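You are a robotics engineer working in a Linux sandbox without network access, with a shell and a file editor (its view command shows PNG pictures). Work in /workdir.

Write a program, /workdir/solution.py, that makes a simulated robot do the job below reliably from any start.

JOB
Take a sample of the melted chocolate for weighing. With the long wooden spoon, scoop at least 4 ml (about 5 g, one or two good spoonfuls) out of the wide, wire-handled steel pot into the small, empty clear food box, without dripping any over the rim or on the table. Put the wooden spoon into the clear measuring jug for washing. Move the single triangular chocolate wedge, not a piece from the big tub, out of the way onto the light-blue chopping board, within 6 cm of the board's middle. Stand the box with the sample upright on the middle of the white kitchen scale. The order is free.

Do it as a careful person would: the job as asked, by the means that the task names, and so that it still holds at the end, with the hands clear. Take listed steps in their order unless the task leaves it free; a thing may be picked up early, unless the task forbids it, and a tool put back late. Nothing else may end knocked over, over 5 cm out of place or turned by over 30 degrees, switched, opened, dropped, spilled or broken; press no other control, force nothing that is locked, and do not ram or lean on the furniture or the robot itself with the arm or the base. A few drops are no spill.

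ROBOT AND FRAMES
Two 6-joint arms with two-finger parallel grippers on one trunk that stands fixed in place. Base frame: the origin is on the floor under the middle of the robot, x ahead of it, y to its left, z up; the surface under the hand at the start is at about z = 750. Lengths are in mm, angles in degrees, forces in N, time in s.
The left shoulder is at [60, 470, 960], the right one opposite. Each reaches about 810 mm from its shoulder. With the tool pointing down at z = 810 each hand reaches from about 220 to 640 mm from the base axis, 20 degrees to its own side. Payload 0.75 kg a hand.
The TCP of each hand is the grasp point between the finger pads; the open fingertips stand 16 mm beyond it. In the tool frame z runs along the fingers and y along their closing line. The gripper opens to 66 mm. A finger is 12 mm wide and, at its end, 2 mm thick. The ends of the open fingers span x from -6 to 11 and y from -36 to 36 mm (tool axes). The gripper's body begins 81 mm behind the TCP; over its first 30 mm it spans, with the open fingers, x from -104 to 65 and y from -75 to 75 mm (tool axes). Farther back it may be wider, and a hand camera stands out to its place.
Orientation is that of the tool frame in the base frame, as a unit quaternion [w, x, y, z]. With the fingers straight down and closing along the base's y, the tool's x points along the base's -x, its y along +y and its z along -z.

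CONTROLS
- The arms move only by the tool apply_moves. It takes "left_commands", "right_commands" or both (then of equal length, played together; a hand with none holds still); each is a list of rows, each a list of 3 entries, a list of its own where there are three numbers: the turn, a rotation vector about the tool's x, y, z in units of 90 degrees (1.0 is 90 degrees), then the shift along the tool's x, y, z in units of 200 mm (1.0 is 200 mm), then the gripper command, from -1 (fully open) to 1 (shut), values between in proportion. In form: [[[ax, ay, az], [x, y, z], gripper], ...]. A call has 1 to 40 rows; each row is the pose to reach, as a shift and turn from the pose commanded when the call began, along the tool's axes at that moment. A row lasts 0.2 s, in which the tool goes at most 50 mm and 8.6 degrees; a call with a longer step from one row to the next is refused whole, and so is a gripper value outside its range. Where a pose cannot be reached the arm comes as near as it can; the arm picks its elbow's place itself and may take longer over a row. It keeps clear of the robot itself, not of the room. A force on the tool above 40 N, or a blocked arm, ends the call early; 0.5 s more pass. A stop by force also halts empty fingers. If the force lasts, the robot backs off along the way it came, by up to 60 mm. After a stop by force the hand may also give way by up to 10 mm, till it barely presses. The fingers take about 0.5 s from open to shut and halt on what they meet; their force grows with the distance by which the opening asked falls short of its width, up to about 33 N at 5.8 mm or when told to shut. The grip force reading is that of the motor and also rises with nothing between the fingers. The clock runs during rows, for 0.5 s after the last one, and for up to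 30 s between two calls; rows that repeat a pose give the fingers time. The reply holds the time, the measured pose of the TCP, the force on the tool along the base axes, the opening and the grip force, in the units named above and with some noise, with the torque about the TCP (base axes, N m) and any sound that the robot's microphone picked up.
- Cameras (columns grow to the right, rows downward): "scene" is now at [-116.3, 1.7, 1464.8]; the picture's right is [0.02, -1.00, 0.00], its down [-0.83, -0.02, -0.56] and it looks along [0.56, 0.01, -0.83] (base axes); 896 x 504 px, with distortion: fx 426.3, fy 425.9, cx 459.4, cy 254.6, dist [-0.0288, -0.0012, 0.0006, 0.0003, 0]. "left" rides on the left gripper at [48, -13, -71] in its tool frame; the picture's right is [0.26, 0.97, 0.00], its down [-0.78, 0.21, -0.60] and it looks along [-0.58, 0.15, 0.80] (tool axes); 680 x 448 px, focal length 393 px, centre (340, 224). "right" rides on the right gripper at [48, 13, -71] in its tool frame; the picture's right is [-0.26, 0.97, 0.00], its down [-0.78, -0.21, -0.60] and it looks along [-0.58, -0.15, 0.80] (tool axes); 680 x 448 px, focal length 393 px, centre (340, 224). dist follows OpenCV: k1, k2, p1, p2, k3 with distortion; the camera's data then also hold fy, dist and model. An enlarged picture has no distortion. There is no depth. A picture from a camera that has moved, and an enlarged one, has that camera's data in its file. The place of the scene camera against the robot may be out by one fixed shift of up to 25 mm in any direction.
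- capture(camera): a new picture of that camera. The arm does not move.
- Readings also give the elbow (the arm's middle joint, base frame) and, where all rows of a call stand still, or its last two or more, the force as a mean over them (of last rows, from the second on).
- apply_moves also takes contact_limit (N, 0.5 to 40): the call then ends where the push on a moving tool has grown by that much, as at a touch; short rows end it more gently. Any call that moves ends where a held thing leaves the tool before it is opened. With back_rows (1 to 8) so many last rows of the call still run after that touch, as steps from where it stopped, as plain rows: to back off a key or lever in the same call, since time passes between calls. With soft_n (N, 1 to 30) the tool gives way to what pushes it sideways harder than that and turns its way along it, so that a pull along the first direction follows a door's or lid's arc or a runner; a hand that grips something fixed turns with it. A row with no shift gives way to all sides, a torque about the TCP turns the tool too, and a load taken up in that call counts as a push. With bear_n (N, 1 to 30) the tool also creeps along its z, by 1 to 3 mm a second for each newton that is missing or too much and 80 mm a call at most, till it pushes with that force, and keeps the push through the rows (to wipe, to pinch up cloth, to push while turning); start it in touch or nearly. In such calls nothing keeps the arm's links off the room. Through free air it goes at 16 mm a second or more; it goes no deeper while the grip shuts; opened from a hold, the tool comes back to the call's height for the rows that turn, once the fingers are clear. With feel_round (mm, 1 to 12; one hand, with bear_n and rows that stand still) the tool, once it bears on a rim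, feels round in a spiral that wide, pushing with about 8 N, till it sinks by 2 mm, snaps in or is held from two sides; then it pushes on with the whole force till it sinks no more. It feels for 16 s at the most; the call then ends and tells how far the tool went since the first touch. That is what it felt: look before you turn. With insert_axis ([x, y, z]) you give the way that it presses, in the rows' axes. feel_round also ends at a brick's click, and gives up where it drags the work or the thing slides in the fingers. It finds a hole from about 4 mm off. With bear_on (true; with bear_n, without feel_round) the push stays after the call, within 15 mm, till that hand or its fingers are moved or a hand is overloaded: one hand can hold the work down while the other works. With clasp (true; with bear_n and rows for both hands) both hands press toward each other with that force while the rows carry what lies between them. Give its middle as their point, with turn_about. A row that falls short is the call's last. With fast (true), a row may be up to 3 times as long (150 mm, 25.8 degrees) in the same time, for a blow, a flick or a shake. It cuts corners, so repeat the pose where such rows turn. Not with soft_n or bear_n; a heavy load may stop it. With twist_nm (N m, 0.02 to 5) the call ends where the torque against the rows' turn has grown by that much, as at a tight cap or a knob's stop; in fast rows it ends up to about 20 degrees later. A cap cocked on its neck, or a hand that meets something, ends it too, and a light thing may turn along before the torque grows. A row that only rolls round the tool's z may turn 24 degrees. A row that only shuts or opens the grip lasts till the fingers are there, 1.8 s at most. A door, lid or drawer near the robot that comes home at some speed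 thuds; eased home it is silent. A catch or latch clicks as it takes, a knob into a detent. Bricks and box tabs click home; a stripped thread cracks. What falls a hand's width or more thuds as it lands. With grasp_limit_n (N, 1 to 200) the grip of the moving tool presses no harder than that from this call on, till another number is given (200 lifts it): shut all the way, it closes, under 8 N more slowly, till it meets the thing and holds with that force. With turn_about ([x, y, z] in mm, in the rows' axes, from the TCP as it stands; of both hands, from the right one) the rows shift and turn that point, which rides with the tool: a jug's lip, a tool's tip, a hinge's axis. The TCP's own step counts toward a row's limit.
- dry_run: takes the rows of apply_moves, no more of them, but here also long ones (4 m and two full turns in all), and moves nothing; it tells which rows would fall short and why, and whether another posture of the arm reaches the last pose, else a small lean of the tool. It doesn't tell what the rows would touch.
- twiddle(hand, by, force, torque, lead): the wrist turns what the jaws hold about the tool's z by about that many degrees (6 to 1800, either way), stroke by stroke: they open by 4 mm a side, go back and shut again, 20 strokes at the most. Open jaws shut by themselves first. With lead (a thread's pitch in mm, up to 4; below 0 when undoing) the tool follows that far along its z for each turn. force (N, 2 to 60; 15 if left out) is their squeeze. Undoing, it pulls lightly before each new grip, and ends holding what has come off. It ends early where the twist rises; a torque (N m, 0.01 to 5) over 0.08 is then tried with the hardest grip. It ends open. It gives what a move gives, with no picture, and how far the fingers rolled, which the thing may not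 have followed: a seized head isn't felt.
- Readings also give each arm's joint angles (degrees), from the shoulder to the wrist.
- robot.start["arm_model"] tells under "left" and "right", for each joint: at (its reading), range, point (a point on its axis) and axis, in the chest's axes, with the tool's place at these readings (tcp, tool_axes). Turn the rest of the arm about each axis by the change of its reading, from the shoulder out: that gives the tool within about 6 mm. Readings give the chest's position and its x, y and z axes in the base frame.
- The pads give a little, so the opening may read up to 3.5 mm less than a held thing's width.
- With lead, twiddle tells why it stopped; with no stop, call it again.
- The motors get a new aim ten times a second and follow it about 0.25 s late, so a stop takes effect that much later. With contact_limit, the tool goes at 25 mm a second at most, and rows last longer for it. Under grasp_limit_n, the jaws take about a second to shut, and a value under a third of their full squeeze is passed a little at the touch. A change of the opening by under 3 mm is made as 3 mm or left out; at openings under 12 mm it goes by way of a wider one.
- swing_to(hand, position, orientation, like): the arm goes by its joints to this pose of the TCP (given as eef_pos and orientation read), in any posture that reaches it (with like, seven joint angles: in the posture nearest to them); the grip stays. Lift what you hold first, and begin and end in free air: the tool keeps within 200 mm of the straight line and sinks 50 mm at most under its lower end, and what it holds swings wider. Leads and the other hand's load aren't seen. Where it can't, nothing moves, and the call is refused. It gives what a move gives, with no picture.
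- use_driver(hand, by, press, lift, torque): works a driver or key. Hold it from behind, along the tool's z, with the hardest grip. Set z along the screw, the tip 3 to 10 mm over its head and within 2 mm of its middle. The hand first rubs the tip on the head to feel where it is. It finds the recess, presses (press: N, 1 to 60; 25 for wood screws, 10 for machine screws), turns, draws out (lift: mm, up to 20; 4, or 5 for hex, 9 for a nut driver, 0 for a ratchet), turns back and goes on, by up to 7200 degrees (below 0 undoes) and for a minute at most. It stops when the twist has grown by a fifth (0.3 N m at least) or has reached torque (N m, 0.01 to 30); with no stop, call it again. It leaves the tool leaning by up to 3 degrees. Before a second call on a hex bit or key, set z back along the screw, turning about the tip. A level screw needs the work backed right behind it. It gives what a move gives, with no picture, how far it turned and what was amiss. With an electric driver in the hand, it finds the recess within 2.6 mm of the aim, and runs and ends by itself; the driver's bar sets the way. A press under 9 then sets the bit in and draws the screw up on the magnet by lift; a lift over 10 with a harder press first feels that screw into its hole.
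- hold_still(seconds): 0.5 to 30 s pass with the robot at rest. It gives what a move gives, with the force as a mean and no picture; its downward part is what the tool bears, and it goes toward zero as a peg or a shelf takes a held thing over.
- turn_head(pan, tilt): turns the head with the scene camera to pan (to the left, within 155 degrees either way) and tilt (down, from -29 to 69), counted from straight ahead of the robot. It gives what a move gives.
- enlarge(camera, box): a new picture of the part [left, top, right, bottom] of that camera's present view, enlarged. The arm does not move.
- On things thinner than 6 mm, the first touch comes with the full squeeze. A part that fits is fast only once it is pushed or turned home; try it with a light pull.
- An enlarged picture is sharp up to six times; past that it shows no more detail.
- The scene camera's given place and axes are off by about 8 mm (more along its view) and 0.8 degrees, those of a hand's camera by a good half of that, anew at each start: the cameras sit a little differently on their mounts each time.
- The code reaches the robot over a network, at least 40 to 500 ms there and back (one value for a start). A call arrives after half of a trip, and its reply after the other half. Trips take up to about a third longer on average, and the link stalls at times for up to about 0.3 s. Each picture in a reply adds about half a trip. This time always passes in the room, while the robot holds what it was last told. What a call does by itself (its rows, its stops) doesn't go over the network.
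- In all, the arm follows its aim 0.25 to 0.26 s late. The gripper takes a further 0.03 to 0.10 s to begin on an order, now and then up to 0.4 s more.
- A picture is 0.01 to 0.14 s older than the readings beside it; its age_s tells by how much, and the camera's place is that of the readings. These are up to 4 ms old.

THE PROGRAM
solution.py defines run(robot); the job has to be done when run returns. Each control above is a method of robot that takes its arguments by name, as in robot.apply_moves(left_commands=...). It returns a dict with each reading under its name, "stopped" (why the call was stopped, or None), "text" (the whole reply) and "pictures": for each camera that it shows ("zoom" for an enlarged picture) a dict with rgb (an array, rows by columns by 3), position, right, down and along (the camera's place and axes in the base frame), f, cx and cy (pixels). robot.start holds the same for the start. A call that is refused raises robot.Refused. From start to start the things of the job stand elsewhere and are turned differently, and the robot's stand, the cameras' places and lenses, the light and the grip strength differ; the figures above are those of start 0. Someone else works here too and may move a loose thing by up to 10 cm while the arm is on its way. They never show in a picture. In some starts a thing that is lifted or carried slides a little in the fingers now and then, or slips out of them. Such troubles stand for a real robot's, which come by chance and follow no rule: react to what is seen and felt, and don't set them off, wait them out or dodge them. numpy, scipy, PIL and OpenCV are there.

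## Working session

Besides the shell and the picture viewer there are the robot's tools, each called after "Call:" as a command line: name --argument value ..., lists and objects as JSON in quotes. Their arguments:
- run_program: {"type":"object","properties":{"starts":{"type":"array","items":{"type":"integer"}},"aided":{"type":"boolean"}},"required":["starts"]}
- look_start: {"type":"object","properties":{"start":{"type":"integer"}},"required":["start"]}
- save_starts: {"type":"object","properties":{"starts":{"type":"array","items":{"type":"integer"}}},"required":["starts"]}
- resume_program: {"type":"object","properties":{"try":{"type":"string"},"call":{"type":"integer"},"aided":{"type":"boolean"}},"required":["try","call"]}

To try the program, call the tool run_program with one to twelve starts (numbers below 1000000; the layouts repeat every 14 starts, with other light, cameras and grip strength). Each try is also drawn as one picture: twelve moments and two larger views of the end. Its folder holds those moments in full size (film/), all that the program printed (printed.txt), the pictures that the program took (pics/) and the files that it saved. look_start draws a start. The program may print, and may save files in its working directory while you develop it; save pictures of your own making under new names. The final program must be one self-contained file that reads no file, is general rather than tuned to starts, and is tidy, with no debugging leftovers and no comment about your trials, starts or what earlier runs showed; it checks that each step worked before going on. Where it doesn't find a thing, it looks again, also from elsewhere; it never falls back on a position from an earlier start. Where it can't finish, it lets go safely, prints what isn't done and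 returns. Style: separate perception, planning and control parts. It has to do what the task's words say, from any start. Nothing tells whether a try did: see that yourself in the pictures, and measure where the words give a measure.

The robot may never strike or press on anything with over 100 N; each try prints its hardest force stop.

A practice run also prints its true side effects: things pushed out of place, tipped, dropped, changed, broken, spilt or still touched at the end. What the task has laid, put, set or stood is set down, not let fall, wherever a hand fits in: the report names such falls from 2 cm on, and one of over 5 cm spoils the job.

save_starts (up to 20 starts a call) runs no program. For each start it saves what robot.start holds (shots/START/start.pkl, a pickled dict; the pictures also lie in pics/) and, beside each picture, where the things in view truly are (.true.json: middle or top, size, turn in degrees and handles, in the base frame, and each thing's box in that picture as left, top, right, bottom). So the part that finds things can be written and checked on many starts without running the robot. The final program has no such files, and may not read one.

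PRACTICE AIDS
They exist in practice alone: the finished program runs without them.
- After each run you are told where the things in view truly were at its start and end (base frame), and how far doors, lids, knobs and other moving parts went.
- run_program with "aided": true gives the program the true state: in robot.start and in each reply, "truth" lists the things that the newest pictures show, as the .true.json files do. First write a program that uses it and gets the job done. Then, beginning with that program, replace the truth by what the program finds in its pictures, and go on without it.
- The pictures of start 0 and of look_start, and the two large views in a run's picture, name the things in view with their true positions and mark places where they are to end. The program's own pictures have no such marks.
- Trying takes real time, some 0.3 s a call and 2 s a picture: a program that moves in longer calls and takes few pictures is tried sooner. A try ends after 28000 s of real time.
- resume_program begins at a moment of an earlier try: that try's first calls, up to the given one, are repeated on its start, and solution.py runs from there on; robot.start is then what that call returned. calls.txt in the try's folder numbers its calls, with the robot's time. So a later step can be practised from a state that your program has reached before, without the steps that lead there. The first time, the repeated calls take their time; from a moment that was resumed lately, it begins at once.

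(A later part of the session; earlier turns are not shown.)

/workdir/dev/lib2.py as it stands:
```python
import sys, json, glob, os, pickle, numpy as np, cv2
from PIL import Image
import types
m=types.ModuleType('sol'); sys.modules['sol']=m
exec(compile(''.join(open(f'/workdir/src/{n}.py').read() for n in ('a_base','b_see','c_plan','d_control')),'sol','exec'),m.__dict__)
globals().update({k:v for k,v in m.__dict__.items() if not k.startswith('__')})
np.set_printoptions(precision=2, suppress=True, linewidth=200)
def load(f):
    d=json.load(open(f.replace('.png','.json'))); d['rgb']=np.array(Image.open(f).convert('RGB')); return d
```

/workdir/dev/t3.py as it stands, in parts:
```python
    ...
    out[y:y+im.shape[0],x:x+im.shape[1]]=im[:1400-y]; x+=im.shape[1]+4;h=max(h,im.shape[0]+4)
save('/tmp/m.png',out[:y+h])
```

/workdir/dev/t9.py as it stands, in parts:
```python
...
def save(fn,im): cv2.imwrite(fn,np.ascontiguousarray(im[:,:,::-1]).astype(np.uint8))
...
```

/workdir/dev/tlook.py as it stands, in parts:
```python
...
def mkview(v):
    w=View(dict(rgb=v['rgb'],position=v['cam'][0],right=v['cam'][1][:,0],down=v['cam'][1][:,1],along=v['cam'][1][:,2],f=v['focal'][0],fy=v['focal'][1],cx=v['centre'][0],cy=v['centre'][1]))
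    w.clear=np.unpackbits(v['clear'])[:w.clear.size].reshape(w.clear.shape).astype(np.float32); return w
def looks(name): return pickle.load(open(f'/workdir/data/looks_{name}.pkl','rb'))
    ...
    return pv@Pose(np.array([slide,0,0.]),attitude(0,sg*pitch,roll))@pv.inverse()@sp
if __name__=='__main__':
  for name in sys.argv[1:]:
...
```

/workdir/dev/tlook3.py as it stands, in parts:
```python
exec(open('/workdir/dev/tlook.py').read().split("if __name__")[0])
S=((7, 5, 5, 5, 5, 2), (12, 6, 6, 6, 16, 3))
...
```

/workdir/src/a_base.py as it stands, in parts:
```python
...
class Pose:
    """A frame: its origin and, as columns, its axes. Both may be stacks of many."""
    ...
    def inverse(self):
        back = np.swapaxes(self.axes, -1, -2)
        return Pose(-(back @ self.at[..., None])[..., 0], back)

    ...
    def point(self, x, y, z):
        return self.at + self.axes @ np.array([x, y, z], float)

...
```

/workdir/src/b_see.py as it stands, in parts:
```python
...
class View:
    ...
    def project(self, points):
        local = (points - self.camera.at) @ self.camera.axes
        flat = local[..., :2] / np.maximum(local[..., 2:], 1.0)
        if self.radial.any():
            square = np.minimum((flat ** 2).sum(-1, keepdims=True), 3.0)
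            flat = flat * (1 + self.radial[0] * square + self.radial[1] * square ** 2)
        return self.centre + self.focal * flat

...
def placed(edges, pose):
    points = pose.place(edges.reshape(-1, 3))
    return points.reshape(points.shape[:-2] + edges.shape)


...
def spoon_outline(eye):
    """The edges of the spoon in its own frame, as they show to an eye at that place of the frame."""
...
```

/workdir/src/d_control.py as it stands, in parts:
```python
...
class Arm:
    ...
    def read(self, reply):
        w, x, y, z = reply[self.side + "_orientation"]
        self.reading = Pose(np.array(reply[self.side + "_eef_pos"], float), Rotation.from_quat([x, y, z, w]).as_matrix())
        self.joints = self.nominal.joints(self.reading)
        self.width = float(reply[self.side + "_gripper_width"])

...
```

Call:
run_program --starts '[28,33,34,36,39]' --aided true

```text
start 28: the program ran to its end; ended at 393 s after 204 calls; force stops 0; side effects: spilled 4 ml or g; something was spilt; picture: runs/027_start28/film.png
truly, at the start (base frame, mm): wooden spoon middle [370.0, -230.0, 758.0], turned 0.0 degrees; melting pot middle [399.0, -84.0, 784.0], turned -91.0 degrees; food box middle [350.0, 72.0, 780.0], turned 175.0 degrees; measuring jug middle [366.0, -355.0, 822.0], turned 0.0 degrees; chocolate wedge middle [381.0, 243.0, 779.0], turned -90.0 degrees; chopping board top [607.0, 163.0, 758.0], turned -93.0 degrees; kitchen scale pan top [378.0, 250.0, 768.0], turned -90.0 degrees; kitchen scale tare button middle [274.0, 195.0, 769.0], slid to -0.0 (shut 0.0, open 2.0); kitchen scale middle [360.0, 250.0, 759.0], turned -90.0 degrees
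truly, at the end (base frame, mm): wooden spoon middle [366.0, -390.0, 879.0], turned 112.0 degrees; melting pot middle [399.0, -84.0, 784.0], turned -91.0 degrees; food box middle [386.0, 259.0, 798.0], turned -180.0 degrees; measuring jug middle [366.0, -355.0, 822.0], turned 0.0 degrees; chocolate wedge middle [599.0, 159.0, 769.0], turned -88.0 degrees; chopping board top [605.0, 164.0, 758.0], turned -93.0 degrees; kitchen scale pan top [378.0, 250.0, 768.0], turned -90.0 degrees; kitchen scale middle [360.0, 250.0, 759.0], turned -90.0 degrees; kitchen scale tare button middle [274.0, 195.0, 769.0], slid to -0.0 (shut 0.0, open 2.0); filled mould middle [589.0, 475.0, 753.0], turned 2.0 degrees
truly, parts that move: kitchen scale tare button slides from 0 (shut) to 2 (open) mm: -0 at the start, -0 to -0 on the way, -0 at the end; gas knob turns from 0 (shut) to 170 (open) degrees: 0 at the start, 0 to 0 on the way, 0 at the end; cartridge lever slides from 0 (shut) to 34 (open) mm: 34 at the start, 34 to 34 on the way, 34 at the end; cartridge cover turns from 0 (shut) to 100 (open) degrees: -0 at the start, -0 to -0 on the way, -0 at the end
Trouble: the right arm was stopped: stopped in row 12 (right hand): the held thing left the tool; the commanded pose is now the measured one
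Trouble: the measuring jug has been moved
Trouble: the measuring jug has been moved
Trouble: the spoon is not to be seen in the hand
Trouble: the spoon is not to be seen in the hand
Trouble: the spoon is not to be seen in the hand
Not done: 4 ml of chocolate in the box

start 33: the program ran to its end; ended at 220 s after 124 calls; force stops 0; side effects: none; picture: runs/027_start33/film.png
truly, at the start (base frame, mm): wooden spoon middle [431.0, -148.0, 758.0], turned 0.0 degrees; melting pot middle [435.0, -27.0, 784.0], turned -96.0 degrees; food box middle [380.0, 120.0, 780.0], turned 0.0 degrees; measuring jug middle [416.0, -288.0, 822.0], turned -177.0 degrees; chocolate wedge middle [381.0, 293.0, 779.0], turned -90.0 degrees; chopping board top [607.0, 213.0, 758.0], turned -93.0 degrees; kitchen scale pan top [378.0, 300.0, 768.0], turned -90.0 degrees; kitchen scale tare button middle [274.0, 245.0, 769.0], slid to -0.0 (shut 0.0, open 2.0); kitchen scale middle [360.0, 300.0, 759.0], turned -90.0 degrees
truly, at the end (base frame, mm): wooden spoon middle [412.0, -254.0, 879.0], turned -62.0 degrees; melting pot middle [435.0, -27.0, 784.0], turned -96.0 degrees; food box middle [377.0, 292.0, 798.0], turned 1.0 degrees; measuring jug middle [416.0, -288.0, 822.0], turned -177.0 degrees; chocolate wedge middle [597.0, 223.0, 769.0], turned 18.0 degrees; chopping board top [607.0, 213.0, 758.0], turned -93.0 degrees; kitchen scale pan top [378.0, 300.0, 768.0], turned -90.0 degrees; kitchen scale middle [360.0, 300.0, 759.0], turned -90.0 degrees; kitchen scale tare button middle [274.0, 245.0, 769.0], slid to -0.0 (shut 0.0, open 2.0); filled mould middle [589.0, 525.0, 753.0], turned 2.0 degrees
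truly, parts that move: kitchen scale tare button slides from 0 (shut) to 2 (open) mm: -0 at the start, -0 to -0 on the way, -0 at the end; gas knob turns from 0 (shut) to 170 (open) degrees: 0 at the start, 0 to 0 on the way, 0 at the end; cartridge lever slides from 0 (shut) to 34 (open) mm: 34 at the start, 34 to 34 on the way, 34 at the end; cartridge cover turns from 0 (shut) to 100 (open) degrees: -0 at the start, -0 to -0 on the way, -0 at the end
The job is done.

start 34: the program ran to its end; ended at 290 s after 148 calls; force stops 0; side effects: none; picture: runs/027_start34/film.png
truly, at the start (base frame, mm): wooden spoon middle [258.0, -163.0, 758.0], turned -98.0 degrees; melting pot middle [479.0, -50.0, 784.0], turned 90.0 degrees; food box middle [390.0, 107.0, 780.0], turned 176.0 degrees; measuring jug middle [425.0, -280.0, 822.0], turned 0.0 degrees; chocolate wedge middle [381.0, 293.0, 779.0], turned -90.0 degrees; chopping board top [607.0, 213.0, 758.0], turned -93.0 degrees; kitchen scale pan top [378.0, 300.0, 768.0], turned -90.0 degrees; kitchen scale tare button middle [274.0, 245.0, 769.0], slid to -0.0 (shut 0.0, open 2.0); kitchen scale middle [360.0, 300.0, 759.0], turned -90.0 degrees; chopping board middle [608.0, 225.0, 754.0], turned -93.0 degrees
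truly, at the end (base frame, mm): wooden spoon middle [425.0, -315.0, 879.0], turned 112.0 degrees; melting pot middle [479.0, -50.0, 784.0], turned 90.0 degrees; food box middle [384.0, 309.0, 798.0], turned 179.0 degrees; measuring jug middle [425.0, -280.0, 822.0], turned 0.0 degrees; chocolate wedge middle [593.0, 206.0, 769.0], turned -107.0 degrees; chopping board top [605.0, 213.0, 758.0], turned -94.0 degrees; kitchen scale pan top [378.0, 300.0, 768.0], turned -90.0 degrees; kitchen scale middle [360.0, 300.0, 759.0], turned -90.0 degrees; kitchen scale tare button middle [274.0, 245.0, 769.0], slid to -0.0 (shut 0.0, open 2.0); filled mould middle [589.0, 525.0, 753.0], turned 2.0 degrees
truly, parts that move: kitchen scale tare button slides from 0 (shut) to 2 (open) mm: -0 at the start, -0 to -0 on the way, -0 at the end; gas knob turns from 0 (shut) to 170 (open) degrees: 0 at the start, 0 to 0 on the way, 0 at the end; cartridge lever slides from 0 (shut) to 34 (open) mm: 34 at the start, 34 to 34 on the way, 34 at the end; cartridge cover turns from 0 (shut) to 100 (open) degrees: -0 at the start, -0 to -0 on the way, -0 at the end; dial turns from 0 (shut) to 355 (open) degrees: 0 at the start, 0 to 0 on the way, 0 at the end
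Trouble: the wooden spoon is not in the right hand
The job is done.

start 36: the program ran to its end; ended at 398 s after 210 calls; force stops 0; side effects: none; picture: runs/027_start36/film.png
truly, at the start (base frame, mm): wooden spoon middle [420.0, -180.0, 758.0], turned 0.0 degrees; melting pot middle [529.0, -50.0, 784.0], turned 90.0 degrees; food box middle [397.0, 98.0, 780.0], turned 3.0 degrees; measuring jug middle [415.0, -290.0, 822.0], turned 172.0 degrees; chocolate wedge middle [431.0, 293.0, 779.0], turned -90.0 degrees; chopping board top [657.0, 213.0, 758.0], turned -93.0 degrees; kitchen scale pan top [428.0, 300.0, 768.0], turned -90.0 degrees; kitchen scale tare button middle [324.0, 245.0, 769.0], slid to -0.0 (shut 0.0, open 2.0); kitchen scale middle [410.0, 300.0, 759.0], turned -90.0 degrees
truly, at the end (base frame, mm): wooden spoon middle [414.0, -326.0, 879.0], turned 69.0 degrees; melting pot middle [529.0, -50.0, 784.0], turned 90.0 degrees; food box middle [431.0, 288.0, 798.0], turned -1.0 degrees; measuring jug middle [415.0, -290.0, 822.0], turned 172.0 degrees; chocolate wedge middle [634.0, 206.0, 769.0], turned -133.0 degrees; chopping board top [657.0, 213.0, 758.0], turned -93.0 degrees; kitchen scale pan top [428.0, 300.0, 768.0], turned -90.0 degrees; kitchen scale middle [410.0, 300.0, 759.0], turned -90.0 degrees; kitchen scale tare button middle [324.0, 245.0, 769.0], slid to -0.0 (shut 0.0, open 2.0)
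truly, parts that move: kitchen scale tare button slides from 0 (shut) to 2 (open) mm: -0 at the start, -0 to -0 on the way, -0 at the end; gas knob turns from 0 (shut) to 170 (open) degrees: 0 at the start, 0 to 0 on the way, 0 at the end; cartridge lever slides from 0 (shut) to 34 (open) mm: 34 at the start, 34 to 34 on the way, 34 at the end; cartridge cover turns from 0 (shut) to 100 (open) degrees: -0 at the start, -0 to -0 on the way, -0 at the end
Trouble: the chocolate wedge is not in the left hand
Trouble: the spoon is not to be seen in the hand
Trouble: the spoon is not to be seen in the hand
Trouble: the spoon is not to be seen in the hand
Trouble: the spoon is not to be seen in the hand
Trouble: the spoon is not to be seen in the hand
Trouble: the spoon is not to be seen in the hand
Not done: 4 ml of chocolate in the box

start 39: the program ran to its end; ended at 330 s after 135 calls; force stops 0; side effects: none; picture: runs/027_start39/film.png
truly, at the start (base frame, mm): wooden spoon middle [370.0, -180.0, 758.0], turned 0.0 degrees; melting pot middle [386.0, -25.0, 784.0], turned -85.0 degrees; food box middle [361.0, 132.0, 780.0], turned -14.0 degrees; measuring jug middle [349.0, -295.0, 822.0], turned 9.0 degrees; chocolate wedge middle [381.0, 293.0, 779.0], turned -90.0 degrees; chopping board top [607.0, 213.0, 758.0], turned -93.0 degrees; kitchen scale pan top [378.0, 300.0, 768.0], turned -90.0 degrees; kitchen scale tare button middle [274.0, 245.0, 769.0], slid to -0.0 (shut 0.0, open 2.0); kitchen scale middle [360.0, 300.0, 759.0], turned -90.0 degrees; chopping board middle [608.0, 225.0, 754.0], turned -93.0 degrees
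truly, at the end (base frame, mm): wooden spoon middle [370.0, -180.0, 758.0], turned 0.0 degrees; melting pot middle [386.0, -25.0, 784.0], turned -85.0 degrees; food box middle [378.0, 306.0, 798.0], turned 1.0 degrees; measuring jug middle [349.0, -295.0, 822.0], turned 9.0 degrees; chocolate wedge middle [590.0, 229.0, 769.0], turned 16.0 degrees; chopping board top [595.0, 225.0, 758.0], turned -93.0 degrees; kitchen scale pan top [378.0, 300.0, 768.0], turned -90.0 degrees; kitchen scale middle [360.0, 300.0, 759.0], turned -90.0 degrees; kitchen scale tare button middle [274.0, 245.0, 769.0], slid to -0.0 (shut 0.0, open 2.0); filled mould middle [589.0, 525.0, 753.0], turned 2.0 degrees
truly, parts that move: kitchen scale tare button slides from 0 (shut) to 2 (open) mm: -0 at the start, -0 to -0 on the way, -0 at the end; gas knob turns from 0 (shut) to 170 (open) degrees: 0 at the start, 0 to 0 on the way, 0 at the end; cartridge lever slides from 0 (shut) to 34 (open) mm: 34 at the start, 34 to 34 on the way, 34 at the end; cartridge cover turns from 0 (shut) to 100 (open) degrees: -0 at the start, -0 to -0 on the way, -0 at the end
Trouble: the left arm was stopped: out of reach
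Trouble: the left arm did not get to its place
Trouble: the measuring jug has been moved
Trouble: the measuring jug has been moved
Trouble: the measuring jug has been moved
Trouble: the measuring jug has been moved
Trouble: the measuring jug has been moved
Trouble: the measuring jug has been moved
Trouble: the measuring jug has been moved
Trouble: the measuring jug has been moved
Trouble: the measuring jug has been moved
Trouble: the measuring jug has been moved
Trouble: the measuring jug has been moved
Not done: 4 ml of chocolate in the box, the spoon in the jug
```

```bash
cd /workdir; cut -c1-250 runs/027_start28/say.txt
```

```text
[8 10s] find chopping board [613.7 178.5 750. ] -3 
[9 10s] find chocolate wedge [383.3 261.6 768. ] 1 ([381.0, 243.0, 779.0], -90.0, 0)
[12 26s] align left chocolate wedge [0.91, 1.11] tool-read [14.7 12.1  1.5] [ 4.5 -1.6 -2.4]
[15 30s] align left chocolate wedge [1.11, 1.02] tool-read [14.1 12.6 -0. ] [ 4.4 -1.6 -2.9]
[18 35s] took chocolate wedge w 47.9 q [ 45.  19. 131. -62.  17. 104.] tool in thing [-7.8 -6.9 18.8] z [0.47, -0.03, -0.88] ([382.0, 239.0, 780.0], -87.0, 0)
[25 47s] set down [603.1 184.1 758. ] was ([598.0, 160.0, 798.0], -88.0, 0)
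[27 52s] find chopping board [611.3 179.8 750. ] -3 ([606.0, 176.0, 754.0], -93.0, 0)
[28 52s] find chocolate wedge [602.1 181.7 758. ] 3 ([599.0, 159.0, 769.0], -88.0, 0)
[32 58s] side [0.86, 0.95]
[33 58s] find wooden spoon [ 378.9 -214.8  750. ] 0 ([370.0, -230.0, 758.0], 0.0, 0)
[36 66s] align right wooden spoon [0.82, 1.25] tool-read [ 2.7 22.4  2. ] [ 2.8 -1.5  0.6]
[40 73s] align right wooden spoon [1.01, 1.18] tool-read [ 3.3 24.4  1.4] [ 2.7 -1.5  0.5]
[42 77s] align right wooden spoon [0.9, 1.07] tool-read [ 3.4 25.8  1.7] [ 2.9 -1.3  0.2]
[47 86s] touch right [ 327.1 -236.9  771.8] tool [ 330.5 -210.7  773.2]
[51 93s] touch right [ 328.8 -239.2  770.5] tool [ 332.2 -213.   771.9]
[53 95s] took wooden spoon w 11.0 q [ 53.  27. 118. -33.  45.  75.] tool in thing [-46.9   2.4  16.5] z [0.28, -0.25, -0.93] ([370.0, -239.0, 758.0], 1.0, 1)
[54 99s] TROUBLE Trouble('the right arm was stopped: stopped in row 12 (right hand): the held thing left the tool; the commanded pose is now the measured one') ['add_spoonful', 'take_spoon', 'reach', 'follow', 'follow_joints', 'send'] {'spoon': ([337
[60 105s] find wooden spoon [ 347.5 -245.1  750. ] 2 ([337.0, -261.0, 758.0], 2.0, 0)
[65 126s] align right wooden spoon [1.43, 1.4] tool-read [10.8 17.  -4.5] [-0.3 -2.6 -0.7]
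[69 130s] align right wooden spoon [1.41, 1.35] tool-read [12.2 15.8 -3.3] [-0.7 -2.3 -0.5]
[71 134s] align right wooden spoon [1.32, 1.32] tool-read [13.  14.3 -2.5] [-0.6 -1.8 -0.5]
[76 143s] touch right [ 208.6 -262.4  771.3] tool [ 221.3 -248.2  768.9]
[79 148s] touch right [ 206.3 -264.5  770.7] tool [ 219.  -250.3  768.3]
[81 150s] took wooden spoon w 11.5 q [  50.   21.  129.    8.   49. -138.] tool in thing [-126.4    1.6   16.5] z [-0.26, -0.17, -0.95] ([337.0, -261.0, 758.0], 2.0, 0)
[86 160s] set down [ 345.  -185.2  750. ] was ([334.0, -264.0, 766.0], 2.0, 1)
[90 170s] find wooden spoon [ 350.  -182.3  750. ] 3 ([340.0, -197.0, 758.0], 2.0, 0)
[94 178s] align right wooden spoon [0.83, 1.35] tool-read [ 7.9 22.5 -0.8] [ 1.5 -1.5 -0.6]
[94 178s] TROUBLE Trouble('the measuring jug has been moved') ['add_spoonful', 'take_spoon', 'take', 'approach', 'check_still'] {'spoon': ([340.0, -197.0, 758.0], 2.0, 0), 'wedge': ([599.0, 159.0, 769.0], -88.0, 0), 'd box': ([350.0, 72.0, 780.0], 17
[98 183s] find wooden spoon [ 350.1 -182.4  750. ] 3 ([340.0, -197.0, 758.0], 2.0, 0)
[101 197s] align right wooden spoon [0.82, 1.35] tool-read [ 7.6 22.5 -0.4] [ 1.5 -1.8 -0.5]
[101 197s] TROUBLE Trouble('the measuring jug has been moved') ['add_spoonful', 'take_spoon', 'take', 'approach', 'check_still'] {'spoon': ([340.0, -197.0, 758.0], 2.0, 0), 'wedge': ([599.0, 159.0, 769.0], -88.0, 0), 'd box': ([350.0, 72.0, 780.0], 1
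[105 203s] find wooden spoon [ 350.1 -182.4  750. ] 3 ([340.0, -197.0, 758.0], 2.0, 0)
[108 216s] align right wooden spoon [0.76, 1.34] tool-read [ 6.4 22.4 -0. ] [ 1.5 -1.8 -0.5]
[112 222s] align right wooden spoon [0.85, 1.3] tool-read [ 6.1 22.3 -0.1] [ 1.6 -1.8 -0.2]
[114 226s] align right wooden spoon [1.03, 1.26] tool-read [ 5.8 22.5  0.3] [ 1.6 -1.8 -0.1]
[119 235s] touch right [ 301.1 -204.5  766.1] tool [ 306.  -181.5  766. ]
[122 239s] touch right [ 302.6 -203.9  766.3] tool [ 307.5 -180.9  766.2]
[124 242s] took wooden spoon w 10.6 q [ 51.  24. 121. -11.  32.  57.] tool in thing [-44.7  -0.   16.7] z [0.14, 0.0, -0.99] ([340.0, -200.0, 758.0], 2.0, 2)
[129 249s] look pot 1.18/0.6 1.04/0.8 surprise [-3.1 -4.2 -1.9] tip [ 31.1  -3.6 159.7] pitch 7.8 tilt 9 err [-2. -2. -0.] true tilt 8 hold [ 2. -0.  1. -5. -0.  0.]
[132 253s] look pot 1.14/0.9 1.10/0.7 surprise [3.6 3.7 0.4] tip [34.7  2.5 71.4] pitch 35.3 tilt 35 err [-0.  -2.2 -1.5] true tilt 36 hold [ 2. -0. -0. -4. -0.  0.]
[138 262s] TROUBLE Trouble('the spoon is not to be seen in the hand') ['add_spoonful', 'fill_spoon', 'scoop', 'look_at_spoon'] {'spoon': ([338.0, -133.0, 832.0], 25.0, 9), 'wedge': ([599.0, 159.0, 769.0], -88.0, 0), 'd box': ([350.0, 72.0, 780.0], 17
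[144 269s] look pot 1.27/0.6 0.92/0.8 surprise [ 2.1 -1.7  9.2] tip [ 42.8  -4.5 114.1] pitch 1.6 tilt 2 err [ 2.1 -1.4 -0.8] true tilt 9 hold [-1. -0. -1. -3. -2.  0.]
[144 269s] SPOONFUL 1849
[149 282s] TROUBLE Trouble('the spoon is not to be seen in the hand') ['add_spoonful', 'pour', 'look_at_spoon'] {'spoon': ([283.0, -34.0, 846.0], 61.0, 9), 'wedge': ([599.0, 159.0, 769.0], -88.0, 0), 'd box': ([350.0, 72.0, 780.0], 175.0, 0), 'g jug'
[157 289s] TROUBLE Trouble('the spoon is not to be seen in the hand') ['add_spoonful', 'fill_spoon', 'spoonful', 'look_at_spoon'] {'spoon': ([282.0, -34.0, 857.0], 61.0, 9), 'wedge': ([599.0, 159.0, 769.0], -88.0, 0), 'd box': ([350.0, 72.0, 780.0], 
[165 318s] look jug 1.24/0.7 0.95/0.6 surprise [  0.3   0.2 -30.8] tip [ 39.1   0.8 147.7] pitch 15.8 tilt 16 err [ 2.   0.7 -1.7] true tilt 18 hold [-6. -0.  4. -0.  6. -0.]
[168 325s] look jug 1.25/0.6 1.27/0.5 surprise [-1.7 -1.9  1.1] tip [  6.5   0.9 165.9] pitch 65.6 tilt 66 err [ 1.4 -1.2 -4.1] true tilt 66 hold [-4. -0.  4.  0.  6. -0.]
[174 342s] LEANING 1.39
[176 348s] find chopping board [611.3 179.9 750. ] -3 ([606.0, 176.0, 754.0], -93.0, 0)
[177 348s] find chocolate wedge [602.1 181.6 758. ] 3 ([599.0, 159.0, 769.0], -88.0, 0)
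[178 348s] find kitchen scale [365.2 261.5 750. ] 1 ([360.0, 250.0, 759.0], -90.0, 0)
[179 348s] find food box [356.5  83.2 750. ] 176 ([350.0, 72.0, 780.0], 175.0, 0)
[183 360s] align left food box [0.82, 1.0] tool-read [ 5.7  7.6 -1. ] [ 2.7 -0.3 -3.1]
[185 363s] align left food box [0.74, 0.71] tool-read [ 5.2  6.6 -1.9] [ 2.6 -0.4 -3.6]
[189 370s] took food box w 5.9 q [  49.   33.   94.    3.   51. -133.] tool in thing [ -0.  -42.   45.8] z [0.0, 0.0, -1.0] ([350.0, 77.0, 780.0], 175.0, 0)
[197 382s] set down [383.2 261.7 768. ] was ([378.0, 258.0, 815.0], 179.0, 10)
[200 391s] find kitchen scale [365.2 261.5 750. ] 1 ([360.0, 250.0, 759.0], -90.0, 0)
[201 391s] find food box [390.8 271.3 768. ] 1 ([386.0, 259.0, 798.0], -180.0, 0)
[204 391s] end 928s real
```

View /workdir/runs/027_start28/film.png

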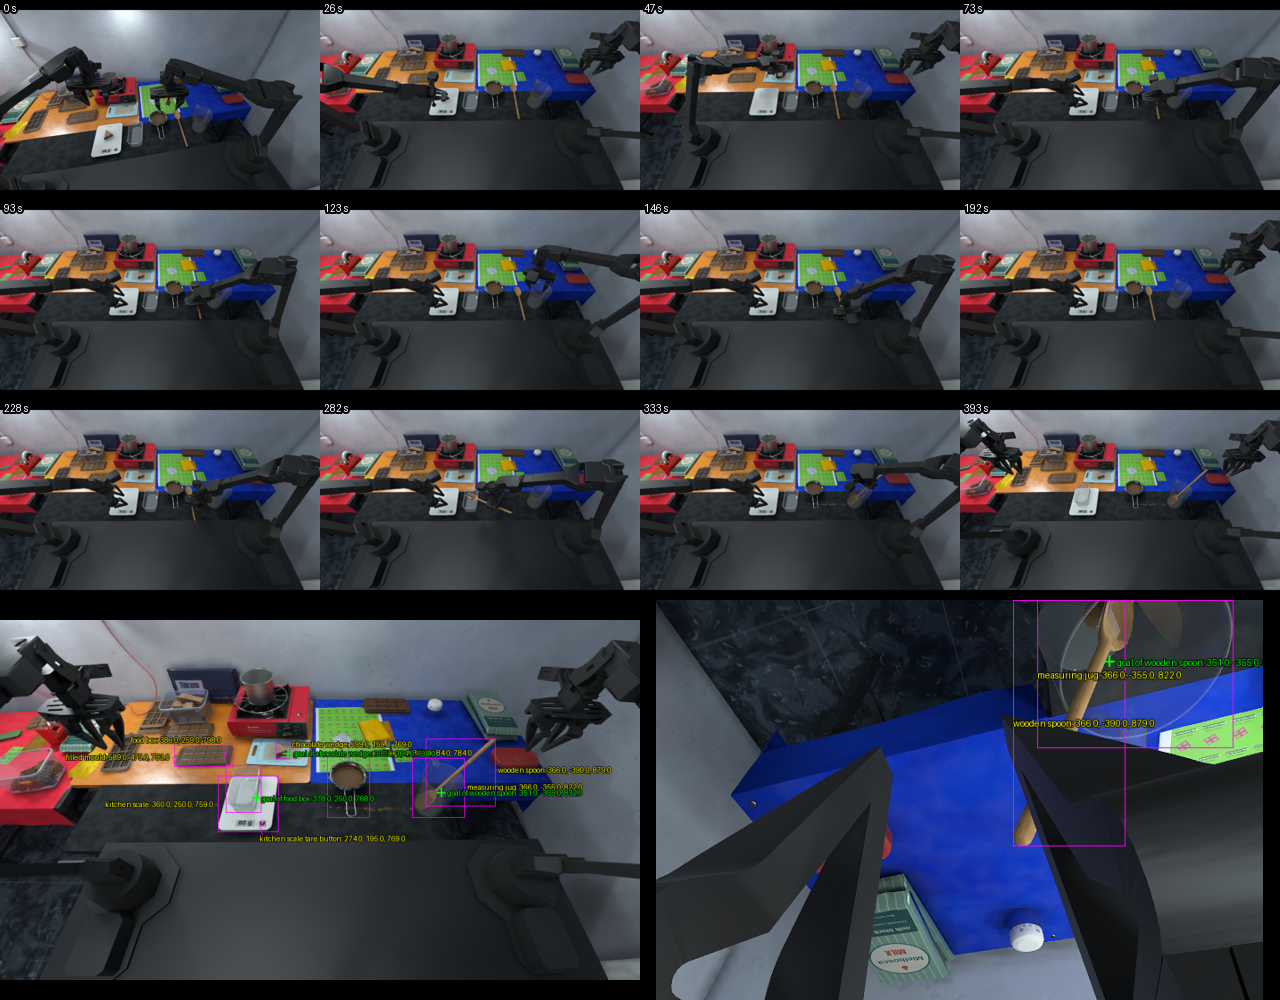

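```bash
cd /workdir && for s in 36 39; do echo == $s; cut -c1-215 runs/027_start$s/say.txt | grep -v " find "; done
```

```text
== 36
[12 27s] align left chocolate wedge [0.8, 1.11] tool-read [ 4.1  3.6 -3.7] [-1.4  0.  -3. ]
[15 31s] align left chocolate wedge [0.87, 1.06] tool-read [ 3.4  5.1 -4.8] [-1.7 -0.2 -3.5]
[18 37s] TROUBLE Trouble('the chocolate wedge is not in the left hand') ['move_wedge', 'take', 'check_hold'] {'spoon': ([420.0, -180.0, 758.0], 0.0, 0), 'wedge': ([456.0, 319.0, 779.0], -137.0, 0), 'd box': ([397.0,
[29 63s] align left chocolate wedge [0.82, 0.95] tool-read [12.4 22.2 -3. ] [ 2.4 -3.6 -0.3]
[31 66s] align left chocolate wedge [0.86, 0.87] tool-read [12.4 22.  -3.2] [ 2.5 -3.6 -0.5]
[34 72s] took chocolate wedge w 47.5 q [ 12.  23. 121.  54.  25. -85.] tool in thing [-7.8 -6.9 20.4] z [0.47, -0.03, -0.88] ([455.0, 316.0, 780.0], -136.0, 0)
[42 85s] set down [654.2 229.5 758. ] was ([636.0, 211.0, 798.0], -133.0, 1)
[49 96s] side [0.83, 0.94]
[53 105s] align right wooden spoon [0.96, 1.34] tool-read [ 1.9 24.3 -1.1] [3.8 0.  1.2]
[57 112s] align right wooden spoon [1.07, 1.28] tool-read [ 1.3 24.2 -2.1] [ 4. -0.  1.]
[59 117s] align right wooden spoon [1.02, 1.19] tool-read [-0.2 23.8 -2.5] [ 4. -0.  1.]
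[64 126s] touch right [ 347.3 -185.3  772. ] tool [ 347.1 -161.5  769.3]
[68 133s] touch right [ 350.6 -186.   771.5] tool [ 350.6 -162.1  769. ]
[70 136s] took wooden spoon w 11.2 q [ 54.  32. 107. -29.  47.  74.] tool in thing [-78.9   1.6  16.5] z [0.28, -0.17, -0.95] ([420.0, -180.0, 758.0], 0.0, 2)
[75 145s] look pot 1.00/0.8 0.95/0.9 surprise [ -4.1  -4.5 -10. ] tip [ 28.   -0.3 137.7] pitch 11.2 tilt 16 err [ 2.3 -0.5  0.7] true tilt 14 hold [  2.  -0.   0. -10.   2.   2.]
[78 150s] look pot 1.11/0.7 1.13/1.0 surprise [ 1.7 -3.5  0.3] tip [29.9 -1.9 66.7] pitch 36.5 tilt 37 err [ 2.3 -0.4  0.1] true tilt 37 hold [  2.   0.   1. -12.   2.   2.]
[82 159s] look pot 1.00/0.6 0.98/0.7 surprise [ 5.5  1.2 -4.3] tip [46.6 -3.  66.1] pitch 4.4 tilt 13 err [ 5.9  1.3 -0.4] true tilt 8 hold [ -3.  -0.   2. -23.   3.   4.]
[87 170s] look pot 1.14/0.7 surprise [ 0.  -1.9 -0.4] tip [40.6 -1.8 90.7] pitch 1.3 tilt 1 err [ 4.9 -0.8 -0.9] true tilt 6 hold [ -3.  -0.   2. -23.   3.   4.]
[87 170s] SPOONFUL 4
[90 175s] look pot 1.11/0.7 surprise [ 0.4 -0.2  0.8] tip [ 35.2   0.4 119.1] pitch 8.2 tilt 8 err [ 5.  -0.  -0.7] true tilt 10 hold [ -2.  -0.   2. -23.   3.   4.]
[93 180s] look pot 1.20/0.5 1.00/0.9 surprise [ 0.7 -3.8  2.1] tip [29.  -2.4 73. ] pitch 36.0 tilt 36 err [ 3.5 -0.  -0.6] true tilt 37 hold [ -1.  -0.   2. -24.   4.   5.]
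[97 190s] look pot 0.98/0.7 surprise [-1.   1.6 -1.9] tip [41.7  3.3 69. ] pitch 3.5 tilt 4 err [ 5.2 -0.1 -0.9] true tilt 5 hold [  0.  -0.   2. -24.   4.   5.]
[104 200s] TROUBLE Trouble('the spoon is not to be seen in the hand') ['add_spoonful', 'fill_spoon', 'spoonful', 'look_at_spoon'] {'spoon': ([408.0, -124.0, 845.0], 45.0, 5), 'wedge': ([634.0, 206.0, 769.0], -133.0,
[110 207s] look pot 1.14/0.7 surprise [0.5 1.2 3.8] tip [ 42.1   1.7 111.1] pitch 0.4 tilt 0 err [ 4.1  0.1 -0.7] true tilt 4 hold [  0.  -0.   2. -24.   4.   5.]
[110 207s] SPOONFUL 0
[113 217s] look pot 1.09/0.7 surprise [-0.3  0.7 -3. ] tip [ 35.4   0.4 115.6] pitch 8.7 tilt 9 err [5.1 1.4 0.1] true tilt 10 hold [ -1.  -0.   2. -23.   4.   5.]
[116 222s] look pot 1.19/0.4 0.97/0.9 surprise [-5.6 -7.  -7.7] tip [20.  -0.1 66. ] pitch 38.4 tilt 38 err [0.  2.4 0.4] true tilt 40 hold [ -1.  -0.   2. -24.   5.   5.]
[120 232s] look pot 0.99/0.7 surprise [-2.8  1.9 -3.8] tip [41.5  2.9 70.7] pitch 3.5 tilt 4 err [ 3.1 -0.1 -0.1] true tilt 5 hold [ -0.   0.   2. -24.   6.   5.]
[127 242s] look pot 0.78/0.7 1.09/0.7 surprise [ 0.1  2.3 -0.2] tip [44.8  1.2 90.2] pitch 1.1 tilt 1 err [4.1 2.  0.2] true tilt 4 hold [ -0.   0.   2. -24.   6.   5.]
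[127 242s] SPOONFUL 1929
[132 250s] TROUBLE Trouble('the spoon is not to be seen in the hand') ['add_spoonful', 'pour', 'look_at_spoon'] {'spoon': ([329.0, 1.0, 853.0], 56.0, 4), 'wedge': ([634.0, 206.0, 769.0], -133.0, 0), 'd box': ([397.0
[140 256s] TROUBLE Trouble('the spoon is not to be seen in the hand') ['add_spoonful', 'fill_spoon', 'spoonful', 'look_at_spoon'] {'spoon': ([329.0, 3.0, 862.0], 57.0, 4), 'wedge': ([634.0, 206.0, 769.0], -133.0, 0)
[147 269s] TROUBLE Trouble('the spoon is not to be seen in the hand') ['add_spoonful', 'fill_spoon', 'spoonful', 'look_at_spoon'] {'spoon': ([330.0, 4.0, 865.0], 57.0, 4), 'wedge': ([634.0, 206.0, 769.0], -133.0, 0)
[154 281s] TROUBLE Trouble('the spoon is not to be seen in the hand') ['add_spoonful', 'fill_spoon', 'spoonful', 'look_at_spoon'] {'spoon': ([330.0, 4.0, 867.0], 57.0, 4), 'wedge': ([634.0, 206.0, 769.0], -133.0, 0)
[161 294s] TROUBLE Trouble('the spoon is not to be seen in the hand') ['add_spoonful', 'fill_spoon', 'spoonful', 'look_at_spoon'] {'spoon': ([330.0, 4.0, 868.0], 56.0, 4), 'wedge': ([634.0, 206.0, 769.0], -133.0, 0)
[169 323s] look jug 1.26/0.7 0.95/0.8 surprise [ 7.1 -3.2 -3.6] tip [ 39.6  -5.2 174.6] pitch 8.9 tilt 9 err [ 1.1  2.5 -1.3] true tilt 11 hold [ -0.   0.   2. -24.   8.   5.]
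[172 330s] look jug 1.19/0.7 1.17/0.6 surprise [1.  0.7 0.6] tip [  7.4  -1.2 162.6] pitch 65.6 tilt 66 err [ 0.9  1.6 -2.4] true tilt 66 hold [ -0.  -0.   2. -24.   7.   5.]
[178 348s] LEANING 1.05
[186 362s] align left food box [0.76, 0.83] tool-read [ 5.4  7.5 -5.3] [-2.3 -1.9 -2.3]
[189 367s] align left food box [0.72, 0.77] tool-read [ 5.7  7.8 -5.6] [-2.1 -2.1 -2.1]
[194 376s] took food box w 5.5 q [50. 50. 62. -0. 72. 54.] tool in thing [ -0.  -42.   41.5] z [0.0, 0.0, -1.0] ([398.0, 92.0, 780.0], 2.0, 0)
[204 391s] set down [440.1 312.7 768. ] was ([428.0, 290.0, 813.0], 0.0, 10)
[210 395s] end 1061s real
== 39
[12 24s] align left chocolate wedge [0.8, 0.96] tool-read [-23.3  -3.9   1.5] [-2.2 -1.4 -1.2]
[14 27s] align left chocolate wedge [1.0, 0.92] tool-read [-17.8  -9.2   7.2] [-1.3  0.5 -0.6]
[19 34s] took chocolate wedge w 47.3 q [25. 37. 95. 10. 74. 18.] tool in thing [-1.3 -7.4 21.9] z [-0.47, 0.03, -0.88] ([381.0, 290.0, 779.0], -89.0, 0)
[27 48s]    >> left hand out of reach, approached as far as the arm can: row 1 (row 1: the arm can't take that pose from this posture; short by 0.0 mm and 3.0 degrees)
[27 48s] TROUBLE Trouble('the left arm was stopped: out of reach') ['move_wedge', 'put', 'set_down', 'set_opening', 'wait', 'send'] {'spoon': ([370.0, -180.0, 758.0], 0.0, 0), 'wedge': ([602.0, 217.0, 769.0], 15.0, 
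[38 71s] side [0.87, 0.95]
[41 78s] TROUBLE Trouble('the measuring jug has been moved') ['add_spoonful', 'take_spoon', 'take', 'approach', 'check_still'] {'spoon': ([370.0, -180.0, 758.0], 0.0, 0), 'wedge': ([590.0, 229.0, 769.0], 16.0, 0), '
[47 97s] TROUBLE Trouble('the measuring jug has been moved') ['add_spoonful', 'take_spoon', 'take', 'approach', 'check_still'] {'spoon': ([370.0, -180.0, 758.0], 0.0, 0), 'wedge': ([590.0, 229.0, 769.0], 16.0, 0), '
[53 116s] TROUBLE Trouble('the measuring jug has been moved') ['add_spoonful', 'take_spoon', 'take', 'approach', 'check_still'] {'spoon': ([370.0, -180.0, 758.0], 0.0, 0), 'wedge': ([590.0, 229.0, 769.0], 16.0, 0), 
[59 134s] TROUBLE Trouble('the measuring jug has been moved') ['add_spoonful', 'take_spoon', 'take', 'approach', 'check_still'] {'spoon': ([370.0, -180.0, 758.0], 0.0, 0), 'wedge': ([590.0, 229.0, 769.0], 16.0, 0), 
[65 153s] TROUBLE Trouble('the measuring jug has been moved') ['add_spoonful', 'take_spoon', 'take', 'approach', 'check_still'] {'spoon': ([370.0, -180.0, 758.0], 0.0, 0), 'wedge': ([590.0, 229.0, 769.0], 16.0, 0), 
[71 173s] TROUBLE Trouble('the measuring jug has been moved') ['add_spoonful', 'take_spoon', 'take', 'approach', 'check_still'] {'spoon': ([370.0, -180.0, 758.0], 0.0, 0), 'wedge': ([590.0, 229.0, 769.0], 16.0, 0), 
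[77 192s] TROUBLE Trouble('the measuring jug has been moved') ['spoon_to_jug', 'take_spoon', 'take', 'approach', 'check_still'] {'spoon': ([370.0, -180.0, 758.0], 0.0, 0), 'wedge': ([590.0, 229.0, 769.0], 16.0, 0), 
[83 211s] TROUBLE Trouble('the measuring jug has been moved') ['spoon_to_jug', 'take_spoon', 'take', 'approach', 'check_still'] {'spoon': ([370.0, -180.0, 758.0], 0.0, 0), 'wedge': ([590.0, 229.0, 769.0], 16.0, 0), 
[89 230s] TROUBLE Trouble('the measuring jug has been moved') ['spoon_to_jug', 'take_spoon', 'take', 'approach', 'check_still'] {'spoon': ([370.0, -180.0, 758.0], 0.0, 0), 'wedge': ([590.0, 229.0, 769.0], 16.0, 0), 
[95 249s] TROUBLE Trouble('the measuring jug has been moved') ['spoon_to_jug', 'take_spoon', 'take', 'approach', 'check_still'] {'spoon': ([370.0, -180.0, 758.0], 0.0, 0), 'wedge': ([590.0, 229.0, 769.0], 16.0, 0), 
[101 267s] TROUBLE Trouble('the measuring jug has been moved') ['spoon_to_jug', 'take_spoon', 'take', 'approach', 'check_still'] {'spoon': ([370.0, -180.0, 758.0], 0.0, 0), 'wedge': ([590.0, 229.0, 769.0], 16.0, 0),
[113 296s] align left food box [1.1, 0.97] tool-read [-16.9  -9.8   6. ] [ 0.1  1.2 -0.4]
[115 299s] align left food box [0.84, 0.73] tool-read [-14.8 -10.6   5.6] [ 0.8  1.4 -0.6]
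[120 306s] took food box w 5.7 q [  45.   30.  101.   -1.   47. -149.] tool in thing [ -0.  -42.   47.8] z [0.0, 0.0, -1.0] ([363.0, 137.0, 781.0], -14.0, 1)
[128 319s] set down [359.3 284.6 768. ] was ([377.0, 304.0, 821.0], 1.0, 7)
[135 328s] end 574s real
```

```bash
cd /workdir && for s in 33 34; do echo == $s; cut -c1-215 runs/027_start$s/say.txt | grep -E "took|look|TROU|SPOON|PUDD|LEAN|set down|touch"; done; (python3 dev/mklooks.py runs/027_start28 > /tmp/o1.txt 2>&1 &) ; python3 dev/mklooks.py runs/027_start36; cat /tmp/o1.txt
```

```text
== 33
[18 32s] took chocolate wedge w 46.8 q [24. 36. 96. 11. 74. 16.] tool in thing [-1.3 -7.4 21. ] z [-0.47, 0.03, -0.88] ([382.0, 290.0, 779.0], -88.0, 0)
[26 47s] set down [592.1 218.5 758. ] was ([598.0, 219.0, 801.0], 17.0, 0)
[49 86s] touch right [ 359.6 -134.3  768.1] tool [ 367.3 -143.5  768.6]
[52 90s] touch right [ 361.5 -133.7  767.9] tool [ 369.2 -142.9  768.4]
[54 92s] took wooden spoon w 11.1 q [ 53.  32. 106. -23.  32.  73.] tool in thing [-62.9  -0.   16.6] z [0.28, 0.0, -0.96] ([431.0, -146.0, 758.0], -1.0, 1)
[59 100s] look pot 1.16/0.8 1.14/1.0 surprise [-2.6  1.5  5.3] tip [ 31.8  -0.9 148.7] pitch 7.8 tilt 9 err [-1.2  0.5  1. ] true tilt 8 hold [ 1.  0. -0. -4. -1.  1.]
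[62 104s] look pot 1.11/0.9 1.09/0.9 surprise [-2.2  1.1 -0.5] tip [28.1  2.2 66.2] pitch 36.1 tilt 36 err [-1.2 -0.2 -0.2] true tilt 37 hold [ 1.  0.  0. -3. -1.  0.]
[66 111s] look pot 1.10/0.8 1.02/0.7 surprise [ 1.8  0.8 11.3] tip [43.2 -0.5 80.3] pitch 0.9 tilt 2 err [-1.   0.8  0.7] true tilt 9 hold [-0.  0. -0. -2. -3.  0.]
[71 119s] look pot 1.15/0.8 1.08/0.8 surprise [-0.5  0.2  0.7] tip [41.3  0.1 90. ] pitch 0.8 tilt 1 err [-0.8  1.   1. ] true tilt 7 hold [-0.  0. -0. -1. -4.  0.]
[71 119s] SPOONFUL 1964
[74 124s] look box 1.21/0.8 1.12/0.6 surprise [-0.9  0.4  1.3] tip [30.  13.  97.3] pitch 0.9 tilt 1 err [-0.9  1.4  0.5] true tilt 6 hold [-0.  0. -0. -1. -4.  0.]
[79 144s] look box 1.22/0.8 1.11/0.6 surprise [ 0.1 -0.2 -0.3] tip [30.5 11.3 92.1] pitch 1.3 tilt 1 err [-1.1  1.   1.6] true tilt 5 hold [-0.  0. -0. -0. -4.  0.]
[81 150s] PUDDLE 1966.5
[86 158s] look jug 1.28/0.7 0.98/0.9 surprise [-1.2 -4.   3.7] tip [ 44.8  -4.  181.6] pitch 6.8 tilt 7 err [-2.2 -0.5  1.3] true tilt 9 hold [-2.  0. -0.  0. -4.  0.]
[89 165s] look jug 1.20/0.9 1.32/0.5 surprise [-1.7  0.6 -2. ] tip [  4.7   1.5 164.1] pitch 65.9 tilt 66 err [-0.4 -0.9 -0.6] true tilt 66 hold [-3. -0. -0.  0. -4.  0.]
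[95 179s] LEANING 1.28
[110 202s] took food box w 6.0 q [51. 43. 77.  1. 60. 51.] tool in thing [ -0. -42.  46.] z [0.0, 0.0, -1.0] ([380.0, 115.0, 780.0], 0.0, 0)
[118 214s] set down [375.5 301.2 768. ] was ([375.0, 292.0, 817.0], 1.0, 9)
== 34
[17 34s] took chocolate wedge w 50.7 q [ 44.  23. 124. -40.  43. 123.] tool in thing [-12.1  -1.6  19.8] z [0.32, 0.34, -0.88] ([380.0, 294.0, 779.0], -92.0, 0)
[24 46s] set down [597.9 211.5 758. ] was ([593.0, 204.0, 798.0], -106.0, 1)
[45 85s] touch right [ 256.2 -109.5  773.2] tool [ 265.7 -117.7  774. ]
[48 90s] touch right [ 254.5 -110.5  773.6] tool [ 264.1 -118.7  774.5]
[50 92s] TROUBLE Trouble('the wooden spoon is not in the right hand') ['add_spoonful', 'take_spoon', 'take', 'check_hold'] {'spoon': ([257.0, -72.0, 758.0], -100.0, 0), 'wedge': ([593.0, 206.0, 769.0], -107.0, 0), '
[75 144s] touch right [265.1 -21.2 763.4] tool [266.7 -33.1 756.6]
[78 148s] touch right [264.3 -21.6 763. ] tool [265.9 -33.5 756.2]
[80 151s] took wooden spoon w 10.9 q [ 65.  46.  76.   3.  63. 164.] tool in thing [-44.7   0.9  15.8] z [0.14, -0.09, -0.99] ([254.0, -72.0, 758.0], -101.0, 0)
[86 166s] look pot 1.08/0.8 1.08/0.7 surprise [ -1.5  -1.1 -15.5] tip [ 33.3   1.9 152.6] pitch 11.8 tilt 12 err [1.6 0.5 0.1] true tilt 15 hold [-1.  0.  1.  2.  4. -0.]
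[89 171s] look pot 1.10/0.9 1.06/0.8 surprise [-1.3  0.4 -2.1] tip [31.5  1.4 69.5] pitch 35.2 tilt 35 err [ 2.3  0.7 -0.7] true tilt 36 hold [-3. -0.  2.  3.  4. -1.]
[93 179s] look pot 1.21/0.8 0.86/0.8 surprise [-0.8 -1.3 -9.3] tip [41.3 -0.6 69.2] pitch 4.5 tilt 5 err [ 1.9  0.9 -0.2] true tilt 9 hold [ 0.  0.  3.  4.  5. -1.]
[98 188s] look pot 1.15/0.8 0.96/0.8 surprise [ 0.9 -0.2 -0.6] tip [42.9 -2.3 92.9] pitch 1.2 tilt 2 err [ 3.2  0.7 -0. ] true tilt 7 hold [-0.  0.  3.  4.  5. -1.]
[98 188s] SPOONFUL 1526
[101 194s] look box 1.22/0.8 1.07/0.6 surprise [ 3.5 -0.   2.5] tip [ 33.1 -12.7  94.8] pitch 0.9 tilt 1 err [ 5.6  1.3 -1.7] true tilt 6 hold [ 1. -0.  3.  5.  5. -1.]
[106 214s] look box 1.21/0.8 1.14/0.7 surprise [-0.5 -0.1  0.1] tip [ 29.1 -11.6  93.7] pitch 1.2 tilt 1 err [ 5.1  1.3 -1.2] true tilt 5 hold [ 1. -0.  3.  5.  5. -1.]
[108 219s] PUDDLE 1757.5
[112 227s] look jug 1.15/0.9 1.08/0.9 surprise [  0.1 -11.3 -38.6] tip [ 27.6   3.9 140.4] pitch 18.2 tilt 18 err [-2.9  3.3 -0.1] true tilt 20 hold [ 3.  0.  6.  8. 15. -1.]
[115 232s] look jug 1.20/0.7 1.21/0.7 surprise [-4.4 -1.  -3.4] tip [  8.6   6.3 161.3] pitch 64.8 tilt 65 err [-2.7  2.3 -1.6] true tilt 64 hold [ 1.  0.  8.  8. 16. -1.]
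[121 249s] LEANING 1.39
[135 272s] took food box w 5.8 q [43. 34. 94.  3. 52. 35.] tool in thing [ -0.  -42.   45.2] z [0.0, 0.0, -1.0] ([391.0, 112.0, 780.0], 176.0, 0)
[142 284s] set down [381.2 295.  768. ] was ([379.0, 308.0, 815.0], 179.0, 9)
Trouble: the chocolate wedge is not in the left hand
Trouble: the spoon is not to be seen in the hand
Trouble: the spoon is not to be seen in the hand
Trouble: the spoon is not to be seen in the hand
Trouble: the spoon is not to be seen in the hand
Trouble: the spoon is not to be seen in the hand
Trouble: the spoon is not to be seen in the hand
Not done: 4 ml of chocolate in the box
/workdir/runs/027_start36 20
Trouble: the right arm was stopped: stopped in row 12 (right hand): the held thing left the tool; the commanded pose is now the measured one
Trouble: the measuring jug has been moved
Trouble: the measuring jug has been moved
Trouble: the spoon is not to be seen in the hand
Trouble: the spoon is not to be seen in the hand
Trouble: the spoon is not to be seen in the hand
Not done: 4 ml of chocolate in the box
/workdir/runs/027_start28 8
```

```bash
cd /workdir && cat > dev/showlooks.py <<'EOF'
"""usage: showlooks.py name k k k ; crops with the believed outline before (red) and after (green)"""
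exec(open('/workdir/dev/tlook.py').read().split("if __name__")[0])
L=looks(sys.argv[1]); ims=[]
for k in map(int,sys.argv[2:]):
    r=L[k]; row=[]
    for vv in r['views'][-2:]:
        v=mkview(vv); im=np.ascontiguousarray((v.rgb*(0.75+0.25*v.clear[...,None])).astype(np.uint8))
        sp=Pose(*r['after']); px=v.project(placed(spoon_outline(sp.inverse().point(*v.camera.at)),sp).mean(1))
        for p in px[::2]: cv2.circle(im,tuple(int(a) for a in p),1,(0,255,0),-1)
        lo=np.clip(px.min(0)-35,0,None).astype(int); hi=(px.max(0)+35).astype(int); im=im[lo[1]:hi[1],lo[0]:hi[0]]
        s=min(380/im.shape[1],250/im.shape[0]); im=cv2.resize(im,None,fx=s,fy=s,interpolation=cv2.INTER_AREA)
        o=np.zeros((250,380,3),np.uint8); o[:im.shape[0],:im.shape[1]]=im[:250,:380]; cv2.putText(o,f"{k} n{r['n']}",(3,14),0,0.5,(255,255,0),1); row.append(o)
    while len(row)<2: row.append(np.zeros((250,380,3),np.uint8))
    ims.append(np.hstack(row))
if len(ims)%2: ims.append(ims[0]*0)
Image.fromarray(np.vstack([np.hstack(ims[i:i+2]) for i in range(0,len(ims),2)])).save('/tmp/m.png')
EOF
python3 dev/showlooks.py 027_start36 2 3 6 7 8 11 12 13
```

```text
(no output)
```

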